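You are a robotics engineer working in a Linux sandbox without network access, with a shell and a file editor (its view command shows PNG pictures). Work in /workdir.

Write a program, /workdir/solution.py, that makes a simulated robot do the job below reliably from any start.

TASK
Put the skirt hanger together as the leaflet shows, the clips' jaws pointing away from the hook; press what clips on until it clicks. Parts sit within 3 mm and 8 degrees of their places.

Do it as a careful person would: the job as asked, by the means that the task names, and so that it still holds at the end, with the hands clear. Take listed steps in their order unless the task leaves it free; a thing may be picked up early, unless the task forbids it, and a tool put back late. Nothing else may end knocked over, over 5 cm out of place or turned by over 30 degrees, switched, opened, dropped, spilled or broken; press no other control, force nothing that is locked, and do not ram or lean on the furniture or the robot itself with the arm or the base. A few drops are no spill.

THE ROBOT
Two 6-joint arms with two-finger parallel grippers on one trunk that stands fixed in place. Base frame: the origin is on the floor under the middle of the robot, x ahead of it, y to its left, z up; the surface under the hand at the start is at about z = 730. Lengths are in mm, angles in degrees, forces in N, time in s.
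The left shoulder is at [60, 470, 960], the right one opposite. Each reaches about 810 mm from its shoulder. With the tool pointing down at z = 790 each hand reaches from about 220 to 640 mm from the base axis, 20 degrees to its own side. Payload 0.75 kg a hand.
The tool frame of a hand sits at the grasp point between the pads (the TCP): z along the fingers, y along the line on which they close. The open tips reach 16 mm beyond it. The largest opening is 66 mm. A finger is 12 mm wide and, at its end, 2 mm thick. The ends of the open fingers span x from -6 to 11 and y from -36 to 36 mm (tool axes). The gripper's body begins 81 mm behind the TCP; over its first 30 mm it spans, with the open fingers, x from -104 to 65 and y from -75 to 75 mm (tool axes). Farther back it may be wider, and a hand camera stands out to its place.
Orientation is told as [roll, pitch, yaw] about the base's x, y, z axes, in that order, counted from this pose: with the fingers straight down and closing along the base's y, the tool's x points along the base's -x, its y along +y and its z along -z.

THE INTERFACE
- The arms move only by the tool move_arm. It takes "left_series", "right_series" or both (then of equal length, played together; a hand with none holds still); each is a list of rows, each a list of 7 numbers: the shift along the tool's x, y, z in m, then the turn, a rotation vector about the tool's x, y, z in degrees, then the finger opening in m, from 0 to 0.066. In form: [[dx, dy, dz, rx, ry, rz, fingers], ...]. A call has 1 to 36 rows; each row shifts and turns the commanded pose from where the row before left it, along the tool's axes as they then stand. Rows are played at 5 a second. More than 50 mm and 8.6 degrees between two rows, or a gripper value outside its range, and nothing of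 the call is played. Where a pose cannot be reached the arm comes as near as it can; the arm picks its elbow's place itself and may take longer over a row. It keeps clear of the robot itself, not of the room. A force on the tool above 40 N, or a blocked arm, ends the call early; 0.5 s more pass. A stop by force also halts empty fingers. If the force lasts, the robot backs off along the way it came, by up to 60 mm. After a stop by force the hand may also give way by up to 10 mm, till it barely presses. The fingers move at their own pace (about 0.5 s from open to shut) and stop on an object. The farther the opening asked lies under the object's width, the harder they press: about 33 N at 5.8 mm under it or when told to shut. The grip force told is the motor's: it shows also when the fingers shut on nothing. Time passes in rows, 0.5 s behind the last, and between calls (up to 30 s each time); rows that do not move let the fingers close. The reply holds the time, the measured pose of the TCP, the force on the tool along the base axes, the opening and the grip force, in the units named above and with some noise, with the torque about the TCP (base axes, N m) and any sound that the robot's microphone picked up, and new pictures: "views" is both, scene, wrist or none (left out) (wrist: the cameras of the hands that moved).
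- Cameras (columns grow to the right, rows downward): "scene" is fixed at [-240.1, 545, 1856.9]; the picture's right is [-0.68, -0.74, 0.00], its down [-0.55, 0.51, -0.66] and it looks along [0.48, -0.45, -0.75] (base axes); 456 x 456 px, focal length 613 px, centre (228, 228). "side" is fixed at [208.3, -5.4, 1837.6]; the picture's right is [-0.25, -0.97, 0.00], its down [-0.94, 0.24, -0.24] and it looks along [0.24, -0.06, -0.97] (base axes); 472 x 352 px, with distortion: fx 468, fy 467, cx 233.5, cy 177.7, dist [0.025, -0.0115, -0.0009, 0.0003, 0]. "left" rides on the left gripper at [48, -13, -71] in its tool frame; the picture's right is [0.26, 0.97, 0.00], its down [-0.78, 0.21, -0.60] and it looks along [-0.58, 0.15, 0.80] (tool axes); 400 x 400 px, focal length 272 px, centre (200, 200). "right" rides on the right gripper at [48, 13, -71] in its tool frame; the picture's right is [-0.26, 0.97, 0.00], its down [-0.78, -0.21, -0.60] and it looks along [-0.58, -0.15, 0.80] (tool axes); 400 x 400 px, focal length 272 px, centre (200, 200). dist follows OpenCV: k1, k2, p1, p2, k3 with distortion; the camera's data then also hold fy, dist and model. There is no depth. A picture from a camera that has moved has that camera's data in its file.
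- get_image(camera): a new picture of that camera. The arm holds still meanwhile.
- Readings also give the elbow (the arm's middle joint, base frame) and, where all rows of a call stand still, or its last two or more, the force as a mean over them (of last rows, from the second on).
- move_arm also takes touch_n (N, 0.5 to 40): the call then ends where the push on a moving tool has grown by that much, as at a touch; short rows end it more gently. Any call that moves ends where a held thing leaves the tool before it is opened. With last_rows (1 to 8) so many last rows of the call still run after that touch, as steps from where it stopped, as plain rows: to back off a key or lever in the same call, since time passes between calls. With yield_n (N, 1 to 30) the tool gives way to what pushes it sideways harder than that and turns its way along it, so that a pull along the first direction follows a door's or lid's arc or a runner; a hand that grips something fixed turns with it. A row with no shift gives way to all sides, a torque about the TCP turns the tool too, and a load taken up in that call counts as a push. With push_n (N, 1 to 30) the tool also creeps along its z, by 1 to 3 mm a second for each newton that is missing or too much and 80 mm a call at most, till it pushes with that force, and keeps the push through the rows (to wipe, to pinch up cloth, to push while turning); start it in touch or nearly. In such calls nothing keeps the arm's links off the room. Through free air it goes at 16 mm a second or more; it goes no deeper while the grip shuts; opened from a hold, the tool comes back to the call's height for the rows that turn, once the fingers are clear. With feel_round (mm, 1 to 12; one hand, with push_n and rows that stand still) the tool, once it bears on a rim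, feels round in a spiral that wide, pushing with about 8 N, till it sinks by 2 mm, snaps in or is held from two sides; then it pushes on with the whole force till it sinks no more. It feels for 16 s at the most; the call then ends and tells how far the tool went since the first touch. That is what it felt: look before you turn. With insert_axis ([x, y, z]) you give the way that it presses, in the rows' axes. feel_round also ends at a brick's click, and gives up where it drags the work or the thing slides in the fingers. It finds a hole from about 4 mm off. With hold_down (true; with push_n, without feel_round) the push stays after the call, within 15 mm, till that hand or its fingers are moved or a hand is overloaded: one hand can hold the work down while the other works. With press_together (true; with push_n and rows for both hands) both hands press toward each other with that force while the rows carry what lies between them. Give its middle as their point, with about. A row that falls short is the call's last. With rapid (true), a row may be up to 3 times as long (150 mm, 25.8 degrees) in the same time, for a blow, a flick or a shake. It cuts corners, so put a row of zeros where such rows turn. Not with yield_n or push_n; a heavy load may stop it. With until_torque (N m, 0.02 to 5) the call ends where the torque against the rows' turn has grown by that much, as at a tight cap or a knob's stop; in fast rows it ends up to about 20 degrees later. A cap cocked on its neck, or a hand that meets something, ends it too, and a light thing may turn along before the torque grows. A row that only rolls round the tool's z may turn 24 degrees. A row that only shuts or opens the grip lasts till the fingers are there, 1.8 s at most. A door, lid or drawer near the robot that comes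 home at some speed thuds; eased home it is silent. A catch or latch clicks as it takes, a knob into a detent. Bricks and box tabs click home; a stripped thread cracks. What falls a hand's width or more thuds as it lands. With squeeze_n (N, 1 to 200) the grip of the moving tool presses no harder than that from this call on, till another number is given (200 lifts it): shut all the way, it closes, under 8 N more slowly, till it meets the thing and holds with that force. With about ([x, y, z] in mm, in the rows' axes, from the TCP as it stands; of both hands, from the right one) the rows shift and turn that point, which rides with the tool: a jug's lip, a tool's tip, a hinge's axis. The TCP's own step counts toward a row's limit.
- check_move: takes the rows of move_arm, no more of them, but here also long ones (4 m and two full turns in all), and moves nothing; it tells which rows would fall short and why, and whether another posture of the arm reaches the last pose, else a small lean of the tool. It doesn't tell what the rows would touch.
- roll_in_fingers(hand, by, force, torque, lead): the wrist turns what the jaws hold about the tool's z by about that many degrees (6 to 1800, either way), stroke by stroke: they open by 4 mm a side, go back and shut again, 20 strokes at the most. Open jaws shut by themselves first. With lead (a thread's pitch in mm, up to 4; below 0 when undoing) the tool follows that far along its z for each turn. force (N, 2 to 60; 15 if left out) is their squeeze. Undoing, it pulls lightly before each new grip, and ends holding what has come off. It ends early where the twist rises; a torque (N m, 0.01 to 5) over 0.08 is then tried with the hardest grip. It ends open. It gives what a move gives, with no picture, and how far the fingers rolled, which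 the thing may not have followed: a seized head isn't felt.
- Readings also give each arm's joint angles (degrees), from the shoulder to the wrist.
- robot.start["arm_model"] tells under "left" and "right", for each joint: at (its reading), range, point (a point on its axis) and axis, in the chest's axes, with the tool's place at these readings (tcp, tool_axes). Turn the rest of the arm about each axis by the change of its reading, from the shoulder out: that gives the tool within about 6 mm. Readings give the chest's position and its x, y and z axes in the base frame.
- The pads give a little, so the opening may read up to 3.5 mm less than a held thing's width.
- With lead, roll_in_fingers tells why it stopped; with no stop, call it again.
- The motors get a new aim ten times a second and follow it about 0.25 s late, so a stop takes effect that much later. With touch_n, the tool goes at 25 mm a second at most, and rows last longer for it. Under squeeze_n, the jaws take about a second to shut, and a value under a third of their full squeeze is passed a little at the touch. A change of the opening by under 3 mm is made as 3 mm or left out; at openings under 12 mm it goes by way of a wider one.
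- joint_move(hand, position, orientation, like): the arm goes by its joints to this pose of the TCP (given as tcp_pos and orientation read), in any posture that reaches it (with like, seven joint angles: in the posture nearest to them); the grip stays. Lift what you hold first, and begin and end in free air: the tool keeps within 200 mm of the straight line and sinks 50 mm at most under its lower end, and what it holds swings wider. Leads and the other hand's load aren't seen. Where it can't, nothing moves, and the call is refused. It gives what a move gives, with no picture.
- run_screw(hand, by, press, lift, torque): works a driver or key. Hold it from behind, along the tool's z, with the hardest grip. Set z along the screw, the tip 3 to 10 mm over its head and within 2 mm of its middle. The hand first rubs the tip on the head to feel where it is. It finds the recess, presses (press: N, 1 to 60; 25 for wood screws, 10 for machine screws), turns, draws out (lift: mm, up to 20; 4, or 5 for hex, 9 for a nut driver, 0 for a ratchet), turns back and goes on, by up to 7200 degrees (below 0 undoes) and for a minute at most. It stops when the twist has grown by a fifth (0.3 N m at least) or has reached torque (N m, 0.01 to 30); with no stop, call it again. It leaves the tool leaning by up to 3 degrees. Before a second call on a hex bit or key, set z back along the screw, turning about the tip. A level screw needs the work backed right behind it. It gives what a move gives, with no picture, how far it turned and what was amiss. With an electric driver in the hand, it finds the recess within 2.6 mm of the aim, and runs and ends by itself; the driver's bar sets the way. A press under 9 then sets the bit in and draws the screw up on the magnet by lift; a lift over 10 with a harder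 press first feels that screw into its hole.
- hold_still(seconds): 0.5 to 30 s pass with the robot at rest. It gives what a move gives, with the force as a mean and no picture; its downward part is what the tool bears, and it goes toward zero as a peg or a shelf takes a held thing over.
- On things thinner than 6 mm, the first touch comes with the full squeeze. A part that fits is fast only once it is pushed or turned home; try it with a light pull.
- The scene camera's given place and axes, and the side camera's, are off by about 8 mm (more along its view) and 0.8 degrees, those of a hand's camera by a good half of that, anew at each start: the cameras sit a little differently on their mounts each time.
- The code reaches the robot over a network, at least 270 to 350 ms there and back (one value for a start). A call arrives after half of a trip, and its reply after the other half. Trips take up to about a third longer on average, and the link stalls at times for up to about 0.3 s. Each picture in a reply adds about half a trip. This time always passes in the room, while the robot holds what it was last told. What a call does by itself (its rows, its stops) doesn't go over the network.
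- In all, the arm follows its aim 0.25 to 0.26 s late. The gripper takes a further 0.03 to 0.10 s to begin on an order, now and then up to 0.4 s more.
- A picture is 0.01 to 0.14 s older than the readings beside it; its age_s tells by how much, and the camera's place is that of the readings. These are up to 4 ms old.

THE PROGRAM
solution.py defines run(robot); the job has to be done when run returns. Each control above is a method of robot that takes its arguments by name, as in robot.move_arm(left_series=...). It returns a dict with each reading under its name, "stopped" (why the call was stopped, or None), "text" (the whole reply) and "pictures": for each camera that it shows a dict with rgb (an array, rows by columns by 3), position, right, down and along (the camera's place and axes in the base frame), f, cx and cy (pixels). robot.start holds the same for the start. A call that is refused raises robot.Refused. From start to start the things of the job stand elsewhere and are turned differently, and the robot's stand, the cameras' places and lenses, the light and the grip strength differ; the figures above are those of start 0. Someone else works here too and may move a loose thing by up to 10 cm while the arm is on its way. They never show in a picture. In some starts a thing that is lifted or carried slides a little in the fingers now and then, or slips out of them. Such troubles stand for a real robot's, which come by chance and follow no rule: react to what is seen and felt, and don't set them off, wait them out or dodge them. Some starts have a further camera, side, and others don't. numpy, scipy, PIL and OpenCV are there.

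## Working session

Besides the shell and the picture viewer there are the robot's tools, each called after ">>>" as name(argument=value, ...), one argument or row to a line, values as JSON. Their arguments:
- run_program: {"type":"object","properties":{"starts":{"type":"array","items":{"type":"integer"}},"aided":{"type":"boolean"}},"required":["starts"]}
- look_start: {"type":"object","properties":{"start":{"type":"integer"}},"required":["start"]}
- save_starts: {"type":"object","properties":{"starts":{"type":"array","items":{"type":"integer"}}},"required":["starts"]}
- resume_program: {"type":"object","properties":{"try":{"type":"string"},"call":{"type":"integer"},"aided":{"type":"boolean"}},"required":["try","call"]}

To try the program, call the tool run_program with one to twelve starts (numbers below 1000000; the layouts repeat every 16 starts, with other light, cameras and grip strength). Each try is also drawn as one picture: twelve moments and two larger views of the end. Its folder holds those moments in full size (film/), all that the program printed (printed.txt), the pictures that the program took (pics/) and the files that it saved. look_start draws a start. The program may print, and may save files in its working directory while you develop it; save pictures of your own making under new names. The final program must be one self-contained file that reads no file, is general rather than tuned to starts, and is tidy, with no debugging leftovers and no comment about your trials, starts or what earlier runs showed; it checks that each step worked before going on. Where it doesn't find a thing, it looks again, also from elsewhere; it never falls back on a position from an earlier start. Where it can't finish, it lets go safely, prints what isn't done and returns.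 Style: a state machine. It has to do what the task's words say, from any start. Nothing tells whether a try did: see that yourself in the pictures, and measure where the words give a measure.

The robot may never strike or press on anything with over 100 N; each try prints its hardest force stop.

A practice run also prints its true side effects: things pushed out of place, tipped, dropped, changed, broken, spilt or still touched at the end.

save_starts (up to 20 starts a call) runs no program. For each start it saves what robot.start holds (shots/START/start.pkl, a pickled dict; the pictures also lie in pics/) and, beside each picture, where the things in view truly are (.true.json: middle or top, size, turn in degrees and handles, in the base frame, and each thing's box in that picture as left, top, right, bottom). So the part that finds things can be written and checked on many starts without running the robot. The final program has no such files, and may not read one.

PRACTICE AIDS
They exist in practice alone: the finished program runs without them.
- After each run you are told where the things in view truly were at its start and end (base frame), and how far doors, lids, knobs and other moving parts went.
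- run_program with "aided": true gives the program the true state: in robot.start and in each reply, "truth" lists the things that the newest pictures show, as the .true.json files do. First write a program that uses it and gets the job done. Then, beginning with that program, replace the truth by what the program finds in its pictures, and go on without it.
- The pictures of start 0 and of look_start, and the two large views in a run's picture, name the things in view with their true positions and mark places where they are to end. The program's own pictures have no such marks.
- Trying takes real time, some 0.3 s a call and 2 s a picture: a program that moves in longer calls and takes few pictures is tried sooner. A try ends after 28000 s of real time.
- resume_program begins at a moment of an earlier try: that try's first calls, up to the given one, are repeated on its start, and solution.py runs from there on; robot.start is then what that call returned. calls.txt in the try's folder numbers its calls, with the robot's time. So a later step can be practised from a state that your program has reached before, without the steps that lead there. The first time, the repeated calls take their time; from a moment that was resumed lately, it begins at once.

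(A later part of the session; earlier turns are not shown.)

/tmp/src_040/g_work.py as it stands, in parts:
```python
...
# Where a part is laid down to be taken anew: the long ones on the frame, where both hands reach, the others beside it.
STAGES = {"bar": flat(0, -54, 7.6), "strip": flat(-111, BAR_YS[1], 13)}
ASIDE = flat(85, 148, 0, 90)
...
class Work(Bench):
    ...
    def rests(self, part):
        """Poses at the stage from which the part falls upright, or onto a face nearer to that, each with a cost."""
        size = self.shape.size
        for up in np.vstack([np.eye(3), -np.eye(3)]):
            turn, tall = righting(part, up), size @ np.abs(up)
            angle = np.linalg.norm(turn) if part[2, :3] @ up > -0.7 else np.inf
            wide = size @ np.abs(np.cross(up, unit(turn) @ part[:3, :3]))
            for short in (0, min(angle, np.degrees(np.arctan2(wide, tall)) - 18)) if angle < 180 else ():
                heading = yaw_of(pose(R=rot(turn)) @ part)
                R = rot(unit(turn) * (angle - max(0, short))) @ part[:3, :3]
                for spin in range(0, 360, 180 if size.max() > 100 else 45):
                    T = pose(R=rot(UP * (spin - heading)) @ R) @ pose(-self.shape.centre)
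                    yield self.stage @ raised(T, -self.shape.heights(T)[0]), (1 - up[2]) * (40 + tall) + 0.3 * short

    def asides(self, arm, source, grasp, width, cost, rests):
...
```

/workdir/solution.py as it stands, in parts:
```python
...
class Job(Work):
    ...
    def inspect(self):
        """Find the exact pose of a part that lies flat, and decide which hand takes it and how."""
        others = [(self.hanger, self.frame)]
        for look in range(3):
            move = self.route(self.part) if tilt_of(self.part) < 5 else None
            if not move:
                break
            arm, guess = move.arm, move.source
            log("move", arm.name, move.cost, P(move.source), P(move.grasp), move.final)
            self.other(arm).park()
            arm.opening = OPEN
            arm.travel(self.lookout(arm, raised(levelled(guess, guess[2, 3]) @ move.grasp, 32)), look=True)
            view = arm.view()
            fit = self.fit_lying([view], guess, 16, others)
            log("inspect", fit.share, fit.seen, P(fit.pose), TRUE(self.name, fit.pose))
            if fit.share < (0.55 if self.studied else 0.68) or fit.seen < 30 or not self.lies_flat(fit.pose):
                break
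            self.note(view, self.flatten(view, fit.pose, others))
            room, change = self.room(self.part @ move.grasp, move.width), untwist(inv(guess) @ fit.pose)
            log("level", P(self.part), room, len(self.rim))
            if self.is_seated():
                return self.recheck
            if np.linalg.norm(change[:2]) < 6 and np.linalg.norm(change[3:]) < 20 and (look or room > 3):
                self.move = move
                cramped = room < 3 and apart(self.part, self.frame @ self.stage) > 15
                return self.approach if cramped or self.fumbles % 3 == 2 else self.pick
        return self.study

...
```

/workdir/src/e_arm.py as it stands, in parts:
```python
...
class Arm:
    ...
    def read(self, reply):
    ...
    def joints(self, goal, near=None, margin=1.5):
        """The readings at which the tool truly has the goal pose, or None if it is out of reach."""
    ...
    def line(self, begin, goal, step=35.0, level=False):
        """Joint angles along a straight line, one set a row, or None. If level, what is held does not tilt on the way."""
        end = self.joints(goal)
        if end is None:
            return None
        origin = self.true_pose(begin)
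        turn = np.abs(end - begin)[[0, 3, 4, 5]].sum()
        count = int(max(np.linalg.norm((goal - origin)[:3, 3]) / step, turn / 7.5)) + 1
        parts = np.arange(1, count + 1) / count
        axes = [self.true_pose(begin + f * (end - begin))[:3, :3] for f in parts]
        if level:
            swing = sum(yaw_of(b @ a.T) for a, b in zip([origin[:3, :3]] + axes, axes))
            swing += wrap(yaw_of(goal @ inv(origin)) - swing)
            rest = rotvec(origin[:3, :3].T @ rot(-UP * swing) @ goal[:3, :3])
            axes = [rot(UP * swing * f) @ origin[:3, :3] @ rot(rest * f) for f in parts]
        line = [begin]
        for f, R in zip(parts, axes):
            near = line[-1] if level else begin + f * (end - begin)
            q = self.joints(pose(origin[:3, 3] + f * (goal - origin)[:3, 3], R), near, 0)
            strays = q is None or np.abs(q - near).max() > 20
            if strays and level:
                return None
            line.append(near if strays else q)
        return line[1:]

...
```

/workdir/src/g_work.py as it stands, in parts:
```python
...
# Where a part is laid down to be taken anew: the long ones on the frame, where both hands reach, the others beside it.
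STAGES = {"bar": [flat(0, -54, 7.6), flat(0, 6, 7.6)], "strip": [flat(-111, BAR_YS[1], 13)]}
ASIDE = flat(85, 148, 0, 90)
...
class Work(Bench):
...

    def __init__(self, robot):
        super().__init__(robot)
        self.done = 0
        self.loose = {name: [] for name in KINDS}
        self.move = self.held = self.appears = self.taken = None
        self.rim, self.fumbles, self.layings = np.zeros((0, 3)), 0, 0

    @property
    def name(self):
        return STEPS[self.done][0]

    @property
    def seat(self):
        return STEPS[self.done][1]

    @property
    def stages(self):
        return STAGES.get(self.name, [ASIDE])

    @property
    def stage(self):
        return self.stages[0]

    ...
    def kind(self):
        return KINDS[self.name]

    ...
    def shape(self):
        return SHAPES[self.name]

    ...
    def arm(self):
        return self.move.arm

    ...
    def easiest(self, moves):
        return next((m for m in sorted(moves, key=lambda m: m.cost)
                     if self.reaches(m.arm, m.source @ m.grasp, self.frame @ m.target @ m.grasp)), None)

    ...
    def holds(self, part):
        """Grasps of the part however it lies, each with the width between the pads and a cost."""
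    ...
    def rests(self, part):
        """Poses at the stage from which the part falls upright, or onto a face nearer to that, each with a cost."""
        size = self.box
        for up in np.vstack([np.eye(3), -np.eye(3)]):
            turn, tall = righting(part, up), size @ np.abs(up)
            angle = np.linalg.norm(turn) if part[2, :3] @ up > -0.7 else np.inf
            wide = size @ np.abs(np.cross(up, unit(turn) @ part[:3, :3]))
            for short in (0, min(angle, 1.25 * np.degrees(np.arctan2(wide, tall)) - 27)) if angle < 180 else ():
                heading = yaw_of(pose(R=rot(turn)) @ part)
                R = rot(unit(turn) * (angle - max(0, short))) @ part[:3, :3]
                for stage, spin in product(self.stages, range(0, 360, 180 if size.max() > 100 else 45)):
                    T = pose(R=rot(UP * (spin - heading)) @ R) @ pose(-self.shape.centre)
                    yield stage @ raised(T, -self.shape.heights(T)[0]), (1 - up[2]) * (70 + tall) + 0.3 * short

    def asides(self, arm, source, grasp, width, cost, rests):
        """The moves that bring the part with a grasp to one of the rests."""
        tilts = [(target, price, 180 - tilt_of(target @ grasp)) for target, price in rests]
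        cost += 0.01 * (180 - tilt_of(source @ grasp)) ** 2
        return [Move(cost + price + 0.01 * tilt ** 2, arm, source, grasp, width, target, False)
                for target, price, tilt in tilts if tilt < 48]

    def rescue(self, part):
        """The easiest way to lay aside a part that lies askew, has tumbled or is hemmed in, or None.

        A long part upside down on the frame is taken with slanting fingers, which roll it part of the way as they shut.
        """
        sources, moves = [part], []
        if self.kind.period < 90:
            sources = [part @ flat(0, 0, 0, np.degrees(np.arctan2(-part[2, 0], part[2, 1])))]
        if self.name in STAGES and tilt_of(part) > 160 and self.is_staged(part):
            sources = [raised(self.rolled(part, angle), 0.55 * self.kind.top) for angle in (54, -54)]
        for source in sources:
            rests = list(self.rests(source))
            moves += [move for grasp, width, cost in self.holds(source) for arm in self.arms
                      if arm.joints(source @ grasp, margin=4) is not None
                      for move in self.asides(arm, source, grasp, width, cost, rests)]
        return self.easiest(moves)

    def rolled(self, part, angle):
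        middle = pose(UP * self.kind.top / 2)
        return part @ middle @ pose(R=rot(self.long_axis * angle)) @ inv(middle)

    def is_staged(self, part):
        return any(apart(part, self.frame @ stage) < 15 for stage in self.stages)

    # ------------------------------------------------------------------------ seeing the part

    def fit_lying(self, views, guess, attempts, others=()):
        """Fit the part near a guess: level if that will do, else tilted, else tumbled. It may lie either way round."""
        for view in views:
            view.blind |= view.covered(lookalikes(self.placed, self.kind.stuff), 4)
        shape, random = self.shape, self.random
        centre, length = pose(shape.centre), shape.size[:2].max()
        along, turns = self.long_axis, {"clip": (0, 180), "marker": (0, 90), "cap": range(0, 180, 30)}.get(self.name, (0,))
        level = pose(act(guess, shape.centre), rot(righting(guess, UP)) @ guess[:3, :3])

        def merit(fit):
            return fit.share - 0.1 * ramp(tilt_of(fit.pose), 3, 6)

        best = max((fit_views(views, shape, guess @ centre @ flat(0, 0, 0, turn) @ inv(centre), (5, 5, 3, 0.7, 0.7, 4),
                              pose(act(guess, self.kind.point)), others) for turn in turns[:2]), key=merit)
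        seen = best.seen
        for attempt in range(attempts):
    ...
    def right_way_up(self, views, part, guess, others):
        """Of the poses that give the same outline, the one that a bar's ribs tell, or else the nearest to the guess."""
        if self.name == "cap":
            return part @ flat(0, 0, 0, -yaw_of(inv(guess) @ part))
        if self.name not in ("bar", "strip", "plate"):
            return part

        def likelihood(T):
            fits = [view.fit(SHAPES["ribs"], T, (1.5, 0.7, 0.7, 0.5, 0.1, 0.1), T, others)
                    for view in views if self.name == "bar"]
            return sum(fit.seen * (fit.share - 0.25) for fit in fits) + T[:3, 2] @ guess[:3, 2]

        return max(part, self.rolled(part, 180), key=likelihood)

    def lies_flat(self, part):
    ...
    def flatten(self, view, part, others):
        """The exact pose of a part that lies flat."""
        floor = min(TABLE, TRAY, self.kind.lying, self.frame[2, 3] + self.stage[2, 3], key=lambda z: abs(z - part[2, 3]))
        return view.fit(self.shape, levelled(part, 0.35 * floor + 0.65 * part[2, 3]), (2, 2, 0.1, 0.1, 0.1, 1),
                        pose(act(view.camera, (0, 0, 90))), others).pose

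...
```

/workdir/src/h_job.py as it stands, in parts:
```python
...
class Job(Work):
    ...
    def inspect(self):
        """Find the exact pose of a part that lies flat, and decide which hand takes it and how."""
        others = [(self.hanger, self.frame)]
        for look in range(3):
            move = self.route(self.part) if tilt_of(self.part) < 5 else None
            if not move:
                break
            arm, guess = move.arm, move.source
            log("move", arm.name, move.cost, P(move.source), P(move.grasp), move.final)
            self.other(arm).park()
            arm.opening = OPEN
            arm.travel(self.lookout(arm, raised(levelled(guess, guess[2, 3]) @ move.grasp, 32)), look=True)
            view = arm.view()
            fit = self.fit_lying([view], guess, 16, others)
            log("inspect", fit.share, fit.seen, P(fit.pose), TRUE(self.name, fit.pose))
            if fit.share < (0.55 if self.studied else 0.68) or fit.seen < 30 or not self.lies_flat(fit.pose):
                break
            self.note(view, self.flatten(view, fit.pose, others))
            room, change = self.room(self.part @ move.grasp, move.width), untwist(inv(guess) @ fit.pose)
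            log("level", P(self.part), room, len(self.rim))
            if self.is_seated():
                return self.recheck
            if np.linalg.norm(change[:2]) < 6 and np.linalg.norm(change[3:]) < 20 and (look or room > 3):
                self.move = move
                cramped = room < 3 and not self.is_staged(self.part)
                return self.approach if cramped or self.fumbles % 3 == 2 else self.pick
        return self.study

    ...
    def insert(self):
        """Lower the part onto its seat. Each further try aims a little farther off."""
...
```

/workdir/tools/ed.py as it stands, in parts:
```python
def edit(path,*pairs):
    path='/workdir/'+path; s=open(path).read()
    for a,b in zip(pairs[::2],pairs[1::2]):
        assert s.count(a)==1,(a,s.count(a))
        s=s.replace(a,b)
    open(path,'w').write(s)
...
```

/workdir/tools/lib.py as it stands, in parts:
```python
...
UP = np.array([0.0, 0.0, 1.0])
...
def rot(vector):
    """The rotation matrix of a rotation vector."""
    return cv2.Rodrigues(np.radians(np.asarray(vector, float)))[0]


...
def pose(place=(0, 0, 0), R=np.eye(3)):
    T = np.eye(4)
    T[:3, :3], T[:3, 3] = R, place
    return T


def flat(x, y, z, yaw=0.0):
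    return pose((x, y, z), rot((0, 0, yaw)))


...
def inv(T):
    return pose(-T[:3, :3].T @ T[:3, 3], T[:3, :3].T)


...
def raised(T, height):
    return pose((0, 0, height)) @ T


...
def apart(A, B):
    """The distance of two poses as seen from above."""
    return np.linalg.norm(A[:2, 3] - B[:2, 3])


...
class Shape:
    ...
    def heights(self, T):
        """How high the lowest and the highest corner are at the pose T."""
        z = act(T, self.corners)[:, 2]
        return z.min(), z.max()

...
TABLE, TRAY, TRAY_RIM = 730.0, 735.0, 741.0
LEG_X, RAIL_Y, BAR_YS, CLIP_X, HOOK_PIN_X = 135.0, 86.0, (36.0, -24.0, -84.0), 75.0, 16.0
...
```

```bash
cd /workdir; cp -r src /tmp/src_043; cat tools/ed.py; python3 - <<'E'
import sys; sys.path.insert(0,'tools')
from ed import *
g='src/g_work.py'
edit(g,'STAGES = {"bar": [flat(0, -54, 7.6), flat(0, 6, 7.6)], "strip": [flat(-111, BAR_YS[1], 13)]}','STAGES = {"bar": flat(0, -54, 7.6), "strip": flat(-111, BAR_YS[1], 13)}')
edit(g,'''    @property
    def stages(self):
        return STAGES.get(self.name, [ASIDE])

    @property
    def stage(self):
        return self.stages[0]
''','''    @property
    def stage(self):
        return STAGES.get(self.name, ASIDE)
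''')
edit(g,'''                for stage, spin in product(self.stages, range(0, 360, 180 if size.max() > 100 else 45)):
                    T = pose(R=rot(UP * (spin - heading)) @ R) @ pose(-self.shape.centre)
                    yield stage @ raised(T, -self.shape.heights(T)[0]), (1 - up[2]) * (70 + tall) + 0.3 * short
''','''                for spin in range(0, 360, 180 if size.max() > 100 else 45):
                    T = pose(R=rot(UP * (spin - heading)) @ R) @ pose(-self.shape.centre)
                    yield self.stage @ raised(T, -self.shape.heights(T)[0]), (1 - up[2]) * (70 + tall) + 0.3 * short
''')
s=open(g).read()
a=s.index('    def rescue(self, part):'); b=s.index('    # ------------------------------------------------------------------------ seeing the part')
s=s[:a]+'''    def rescue(self, part):
        """The easiest way to lay aside a part that lies askew, has tumbled or is hemmed in, or None."""
        if self.name == "cap":
            part = part @ flat(0, 0, 0, np.degrees(np.arctan2(-part[2, 0], part[2, 1])))
        rests = list(self.rests(part))
        return self.easiest(move for grasp, width, cost in self.holds(part) for arm in self.arms
                            if arm.joints(part @ grasp, margin=4) is not None
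                            for move in self.asides(arm, part, grasp, width, cost, rests))

'''+s[b:]
s=s.replace('''        return max(part, self.rolled(part, 180), key=likelihood)
''','''        middle = pose(UP * self.kind.top / 2)
        return max(part, part @ middle @ pose(R=rot(self.long_axis * 180)) @ inv(middle), key=likelihood)
''')
open(g,'w').write(s)
edit('src/h_job.py','cramped = room < 3 and not self.is_staged(self.part)','cramped = room < 3 and apart(self.part, self.frame @ self.stage) > 15')
E
grep -n "is_staged\|rolled\|stages" src/*.py; grep -n "attempt" src/f_bench.py; awk 'length>120{print FILENAME": "FNR": "length}' src/*.py; cat src/f_bench.py
```

```text
def edit(path,*pairs):
    path='/workdir/'+path; s=open(path).read()
    for a,b in zip(pairs[::2],pairs[1::2]):
        assert s.count(a)==1,(a,s.count(a))
        s=s.replace(a,b)
    open(path,'w').write(s)
def between(path,a,b,new):
    path='/workdir/'+path; s=open(path).read(); i=s.index(a); j=s.index(b,i)
    open(path,'w').write(s[:i]+new+s[j:])
18:    def search_frame(self, arm, attempt):
20:        x, y = ((340, -130), (420, -60), (300, -220), (440, -200))[attempt % 4]
96:        for attempt in range(count + 3):
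111:        for attempt in range(6):
112:            guess = self.search_frame(arm, attempt)
src/e_arm.py: 164: 122
src/g_work.py: 230: 123
src/g_work.py: 276: 121
# ---------------------------------------------------------------------------- the bench

Sighting = namedtuple("Sighting", "arm q frame weight lay")
Touch = namedtuple("Touch", "arm q height lay")


class Bench:
    """Both arms and the frame. Sightings of the frame tell where it lies and how far the arms' readings are off."""
    ERROR_SPREAD = np.array([1, 1.5, 1.5, 2.5, 2.5, 2, 6, 6, 4, 0.3, 0.3, 0.3, 2.5])

    def __init__(self, robot):
        self.robot = robot
        self.arms = self.left, self.right = Arm(robot, "left"), Arm(robot, "right")
        self.lays, self.sightings, self.touches = [], [], []
        self.random = np.random.default_rng(1)
        self.frame, self.hanger, self.drags = None, frame_shape(), 0

    def search_frame(self, arm, attempt):
        """A rough pose of the frame from pictures taken high above the table, or None."""
        x, y = ((340, -130), (420, -60), (300, -220), (440, -200))[attempt % 4]
        place, views = np.array([x, y if arm is self.right else y + 170, 1020.0]), []
        for turn, lean in ((0, -20), (-15, 12), (40, -5)):
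            goal = arm.over(place, -arm.side * (15 + turn), 0, lean)
            if goal is not None:
                arm.travel(goal, look=True)
                arm.find_mount()
                views.append(arm.view())
        score, guess = Plan(views).spot(SHAPES["frame"], WOOD, TABLE, 7.7)[0]
        log("search", score, guess[:2, 3], yaw_of(guess))
        return guess if score > 0.35 else None

    def sight_frame(self, arm, sigma, others=()):
        """Fit the frame in the arm's picture, and add that to the calibration."""
        view = arm.view()
        fit = view.fit(self.hanger, self.frame, sigma, pose(act(arm.tool, (0, 0, -40))), others)
        log("sight", arm.name, fit.seen, fit.share, untwist(inv(self.frame) @ fit.pose))
        if fit.share < 0.6 or fit.seen < 60:
            return False
        spread = np.linalg.inv(fit.information + 1e-4 * np.eye(6)) + np.diag([0.4] * 3 + [0.2] * 3) ** 2
        self.sightings.append(Sighting(arm, arm.q, inv(view.camera) @ fit.pose,
                                       np.linalg.cholesky(np.linalg.inv(spread)).T, len(self.lays) - 1))
        self.adjust()
        self.frame = self.lay(-1)
        return True

    def adjust(self):
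        """The arms' errors and the frame's places that agree best with all sightings and touches."""
        def sighting_miss(s, error, lay):
            pivot = pose(act(s.arm.true_pose(s.q), (0, 0, -40)))
            seen = s.arm.camera_pose(s.q, error) @ s.frame
            return s.weight @ untwist(inv(pivot) @ seen @ inv(flat(lay[0], lay[1], TABLE, lay[2])) @ pivot)

        def touch_miss(t, error, lay):
            return (act(t.arm.true_pose(t.q, error), TIP)[2:] - t.height) / 0.2

        n = len(self.ERROR_SPREAD)
        x = np.r_[self.left.error, self.right.error, np.ravel(self.lays)]
        prior = np.r_[np.tile(self.ERROR_SPREAD ** -2, 2), np.zeros(len(x) - 2 * n)]
        records = [(s, sighting_miss) for s in self.sightings] + [(t, touch_miss) for t in self.touches]
        for sweep in range(3):
            H, g = np.diag(prior + 1e-6), prior * x
            for record, miss in records:
                used = np.r_[np.arange(n) + n * self.arms.index(record.arm), np.arange(3) + 2 * n + 3 * record.lay]
                r, *nudged = (miss(record, v[:n], v[n:]) for v in x[used] + 0.01 * np.eye(n + 4, n + 3, -1))
                J = (nudged - r).T / 0.01
                trust = 1 / max(1, np.linalg.norm(r) / 4) if sweep else 1
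                H[np.ix_(used, used)] += trust * J.T @ J
                g[used] += trust * J.T @ r
            x = x - np.linalg.solve(H, g)
        self.left.error, self.right.error, self.lays = x[:n], x[n:2 * n], list(x[2 * n:].reshape(-1, 3))

    def lay(self, index):
        return flat(*self.lays[index][:2], TABLE, self.lays[index][2])

    def viewpoint(self, arm, heights):
        """A pose that shows much of the frame, in a posture unlike those that have seen it before."""
        known = [s.q for s in self.sightings if s.arm is arm] + [arm.q]
        best, merit = None, 0
        for _ in range(40):
            point = act(self.frame, (self.random.choice((-120, 120)), self.random.choice((70, 70, -50)), 8))
            T = arm.over(point, arm.bearing(point) + self.random.uniform(-150, 150), self.random.uniform(*heights),
                         self.random.uniform(-12, 22))
            if T is None or T[0, 3] > 520:
                continue
            view = View(arm.picture(), T @ arm.mount, arm.white)
            view.mask_fingers(T, OPEN)
            shown = view.visible(SHAPES["frame"], self.frame, ())[3].sum()
            novelty = min(np.linalg.norm((arm.joints(T) - q) * (1, 1, 1, 1, 1, 0.3)) for q in known)
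            if min(shown, 350) * novelty > merit:
                best, merit = T, min(shown, 350) * novelty
        return best

    def calibrate(self, arm, count):
        """Look at the frame from several sides. Tells whether it was where it was thought to be."""
        seen = 0
        for attempt in range(count + 3):
            known = sum(s.arm is arm for s in self.sightings)
            goal = self.viewpoint(arm, (170, 220) if known < 2 else (70, 150))
            if goal is not None:
                arm.travel(goal, look=True)
                fresh = not any(s.lay == len(self.lays) - 1 for s in self.sightings)
                scale = 1 if known < 2 or fresh else 0.4
                seen += self.sight_frame(arm, np.array([7, 7, 6, 2, 2, 2.5]) * scale)
            if seen == count:
                return True
        return False

    def locate(self, arm, count):
        """Search for the frame and take so many sightings of it. Tells whether it was found."""
        self.other(arm).park()
        for attempt in range(6):
            guess = self.search_frame(arm, attempt)
            if guess is not None:
                self.frame = guess
                self.lays.append(np.array([guess[0, 3], guess[1, 3], yaw_of(guess)]))
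                if self.calibrate(arm, count):
                    return True
        return False

    def tie(self, arm, lay):
        """If the arm finds the frame where it saw it before, the other arm's sightings since are of the same place."""
        self.other(arm).park()
        self.frame = self.lay(lay)
        arm.travel(self.viewpoint(arm, (100, 150)), look=True)
        if not self.see_frame(arm, (3, 3, 3, 0.7, 0.7, 1)) or apart(self.frame, self.lay(lay)) > 3:
            return False
        self.sightings = [s._replace(lay=len(self.lays) - 1) if s.lay == lay else s for s in self.sightings]
        self.adjust()
        self.frame = self.lay(-1)
        return True

    def sound(self, arm, point):
        """Touch the bare table with the shut fingers, and add that to the calibration."""
        goal = pinch(point, arm.bearing(point))
        if arm.joints(raised(goal, 60)) is None or arm.joints(raised(goal, -6)) is None:
            return
        arm.opening = 0
        arm.travel(raised(goal, 12))
        arm.go(raised(goal, -6), step=2, free=False)
        miss = act(arm.tool, TIP)[2] - TABLE
        log("sound", arm.name, point, miss, arm.force)
        if abs(miss) < 4:
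            self.touches.append(Touch(arm, arm.q, TABLE, 0))
        arm.go(raised(goal, 40), free=False)
        arm.opening = OPEN
        self.adjust()

    def map_from(self, arm, goals):
        self.other(arm).park()
        views = []
        for goal in goals:
            if goal is not None:
                arm.travel(goal, look=True)
                views.append(arm.view())
        return Plan(views)

    def survey(self, arm, middle):
        """A map of a third of the table."""
        spots = ((290, -70), (290, 70), (430, -80), (430, 50), (530, -20))
        return self.map_from(arm, [arm.over(np.array([x, middle + y, TABLE]), 0, 230) for x, y in spots])

    def look_around(self, arm, points, height, lean):
        """A map of the table around three points, each seen from another side if that is in reach."""
        def side(point, turns):
            yaws = arm.bearing(point) + np.array(turns)
            goals = (arm.over(point + rot(UP * yaw) @ (15, 0, 0), yaw, height + more, lean)
                     for more, yaw in product((0, 60), yaws))
            return next((T for T in goals if T is not None), None)

        return self.map_from(arm, map(side, points, ((-85, -130, -50), (0, 25, -25, 170), (85, 130, 50))))

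    def frame_way(self, goal, lane):
        """Poses that take the frame to the goal; it is turned in the middle of the lane between the trays."""
        (x, y), yaw = self.frame[:2, 3], yaw_of(self.frame)
        end = np.array([*goal[:2, 3], yaw + wrap(yaw_of(goal) - yaw)])
        corners = [np.array([x, y, yaw]), end]
        if abs(end[2] - yaw) > 8:
            corners[1:1] = np.array([(x, lane, yaw), (end[0], lane, yaw), (end[0], lane, end[2])])
        way = corners[:1]
        for a, b in zip(corners, corners[1:]):
            count = int(np.abs((b - a) / (25, 25, 8)).max() + 0.8)
            way += [a + (b - a) * (k + 1) / count for k in range(count)]
        return [flat(x, y, TABLE, yaw) for x, y, yaw in way]

    def frame_hold(self, way):
        """The arm and the grasp that take the frame farthest along a way, the wood's width there, and how far."""
        spots = [(k * LEG_X, y, 90, 17.6) for k in (-1, 1) for y in (-54, 6, 56)]
        spots += [(x, RAIL_Y, 0, 25) for x in (-105, -55, 55, 105)]
        best, merit = None, 0
        free = [arm for arm in self.arms if not arm.laden]
        for arm, (x, y, yaw, width), turn, lean in product(free, spots, (0, 180), (0, 20, -20)):
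            grasp = pinch((x, y, 1.5 + 0.08 * abs(lean)), yaw + turn, lean)
            q = arm.joints(way[0] @ grasp)
            if q is None or act(way[0], (x, y, 0))[0] > 500 or arm.joints(raised(way[0] @ grasp, 60)) is None:
                continue
            reached, margin = 0, 20
            while reached < len(way) and q is not None and arm.chain.margin(q) > 4:
                reached, margin = reached + 1, min(margin, arm.chain.margin(q))
                q = arm.joints(way[reached % len(way)] @ grasp, q)
            worth = reached - 1 + 0.03 * margin - 0.02 * abs(lean) + 0.5 * self.drags * self.random.random()
            if reached > 1 and worth > merit:
                best, merit = (arm, grasp, width, reached), worth
        return best

    def see_frame(self, arm, sigma, pivot=None, others=(), shape=None):
        """Bring the frame's pose up to date from the arm's picture. Tells whether it was seen."""
        fit = arm.view().fit(shape or self.hanger, levelled(self.frame, TABLE), sigma, pivot, others)
        log("see frame", arm.name, fit.seen, fit.share, untwist(inv(self.frame) @ fit.pose))
        if fit.share > (0.45 if apart(fit.pose, self.frame) < 4 else 0.58) and fit.seen > 40:
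            self.frame = fit.pose
            return True
        return False

    def frame_is_gone(self, arm, others=()):
        """Bring the frame's pose up to date if the arm's picture should show it. Tells whether it is not there."""
        pivot = pose(act(arm.tool, (30, 0, 40)))
        return (arm.view().visible(self.hanger, self.frame, others)[3].sum() > 55
                and not any(self.see_frame(arm, (s, s, 0.3, 0.15, 0.15, s / 2.5), pivot, others) for s in (4, 9)))

    def drag_frame(self, way):
        """Take the frame along a way as far as one grasp allows. Tells whether it was seen afterwards."""
        hold = self.frame_hold(way)
        if hold is None:
            return False
        arm, grasp, width, reached = hold
        self.drags += 1
        log("drag", arm.name, P(grasp), reached, len(way))
        self.other(arm).park()
        arm.opening = OPEN
        arm.travel(raised(self.frame @ grasp, 50), look=True)
        if not self.see_frame(arm, (3, 3, 2, 0.5, 0.5, 1), pose(act(self.frame @ grasp, TIP))):
            return False
        arm.opening = width + 20
        arm.descend(self.frame @ grasp, 14)
        arm.grip(0)
        held = inv(arm.tool) @ self.frame
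        log("gripped", arm.width, P(held))
        if abs(arm.width - width) < 4:
            rise = self.frame[2, 3] - TABLE
            arm.go(*(raised(T, rise) @ inv(held) for T in way[1:reached]), step=15)
        log("dragged", arm.width, arm.force)
        self.frame = levelled(arm.tool @ held, TABLE)
        arm.grip(width + 20)
        arm.lift(25)
        arm.opening = OPEN
        arm.go(raised(arm.tool, 45), look=True)
        seen = self.see_frame(arm, (4, 4, 2, 0.5, 0.5, 3), pose(act(self.frame @ grasp, TIP)))
        self.frame = levelled(self.frame, TABLE)
        return seen

    def other(self, arm):
        return self.right if arm is self.left else self.left
```

```bash
cd /workdir; python3 - <<'E'
import sys; sys.path.insert(0,'tools')
from ed import *
edit('src/f_bench.py','for attempt in range(count + 3):','for _ in range(count + 3):')
edit('src/e_arm.py','"""Joint angles along a straight line, one set a row, or None. If level, what is held does not tilt on the way."""','"""Joint angles along a straight line, one set a row, or None. If level, what is held does not tilt."""')
edit('src/g_work.py','''        along, turns = self.long_axis, {"clip": (0, 180), "marker": (0, 90), "cap": range(0, 180, 30)}.get(self.name, (0,))
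''','''        along = self.long_axis
        turns = {"clip": (0, 180), "marker": (0, 90), "cap": range(0, 180, 30)}.get(self.name, (0,))
''','''        floor = min(TABLE, TRAY, self.kind.lying, self.frame[2, 3] + self.stage[2, 3], key=lambda z: abs(z - part[2, 3]))
''','''        floors = TABLE, TRAY, self.kind.lying, self.frame[2, 3] + self.stage[2, 3]
        floor = min(floors, key=lambda z: abs(z - part[2, 3]))
''')
E
awk 'length>120{print FILENAME": "FNR": "length}' src/*.py; tools/build.sh; cp -r src /tmp/src_044; cat tools/sum.py; cat tools/show.sh
```

```text
"""sum.py RUNPREFIX: one compact line per start"""
import sys,glob,re
for r in sorted(glob.glob('/workdir/runs/%s*'%sys.argv[1]),key=lambda r:int(r.split('start')[1])):
    try: L=open(r+'/out.txt').read().split('\n')
    except OSError: print(r,'no out'); continue
    o=[];last=0;ev=[]
    for l in L:
        m=re.match(r'#(\d+) (.*)',l)
        if not m:
            if 'Error' in l: ev.append(l[:80])
            continue
        n,t=int(m[1]),m[2]
        if t.startswith('MARK'):
            o.append('%s:%d%s'%(t.split()[1][:2],n-last,'['+' '.join(ev)+']' if ev else '')); last=n; ev=[]
        elif t.startswith('END'): o.append('|| %s %s'%(' '.join(ev),'#%d '%n+t))
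        elif t.startswith('IN '):
            k=int(t.split()[2])
            if k: ev.append('t%d'%k)
        elif t.startswith('STATE'):
            s=t.split()[1]
            if s in('search','find_frame','push_home','set_aside','give_up'): ev.append({'search':'s','find_frame':'ff','push_home':'ph','set_aside':'aside','give_up':'GIVEUP'}[s])
        elif 'STOP' in t: ev.append('STOP@%d'%n)
        elif 'thud' in t: ev.append('thud@%d'%n)
        elif t.split()[0] in('TESTDROP','DROPPED','SETBACK','WIDTH','FLIPPED','CAUGHT','UNSEEN','RESCUE','REFUSED'): ev.append(t.split()[0][:5]+'@%d'%n)
    s=' '.join(o)
    s=re.sub(r'\b(s|ph|ff)(?: \1\b)+',lambda m:'%s*%d'%(m[1],len(m[0].split())),s)
    print(r.split('/')[-1],s)
show () 
{ 
    awk -v a=$2 -v b=$3 '{n=substr($1,2)+0} n>=a && n<=b' runs/$1/out.txt | grep -Ev "STATE|^#[0-9]+ (level|see frame|hover|press|appears|held) " | cut -c1-${W:-185};
    echo
}
brief ()
{
    W=${W:-160} show "$@" | grep -Ev "^#[0-9]* (probe|down|move|sight|gripped|dragged|MARK|IN|slid) " | awk '{k=$0; sub(/^#[0-9]+ /,"",k)} k!=p{print} {p=k}' | head -${N:-70}
}
```

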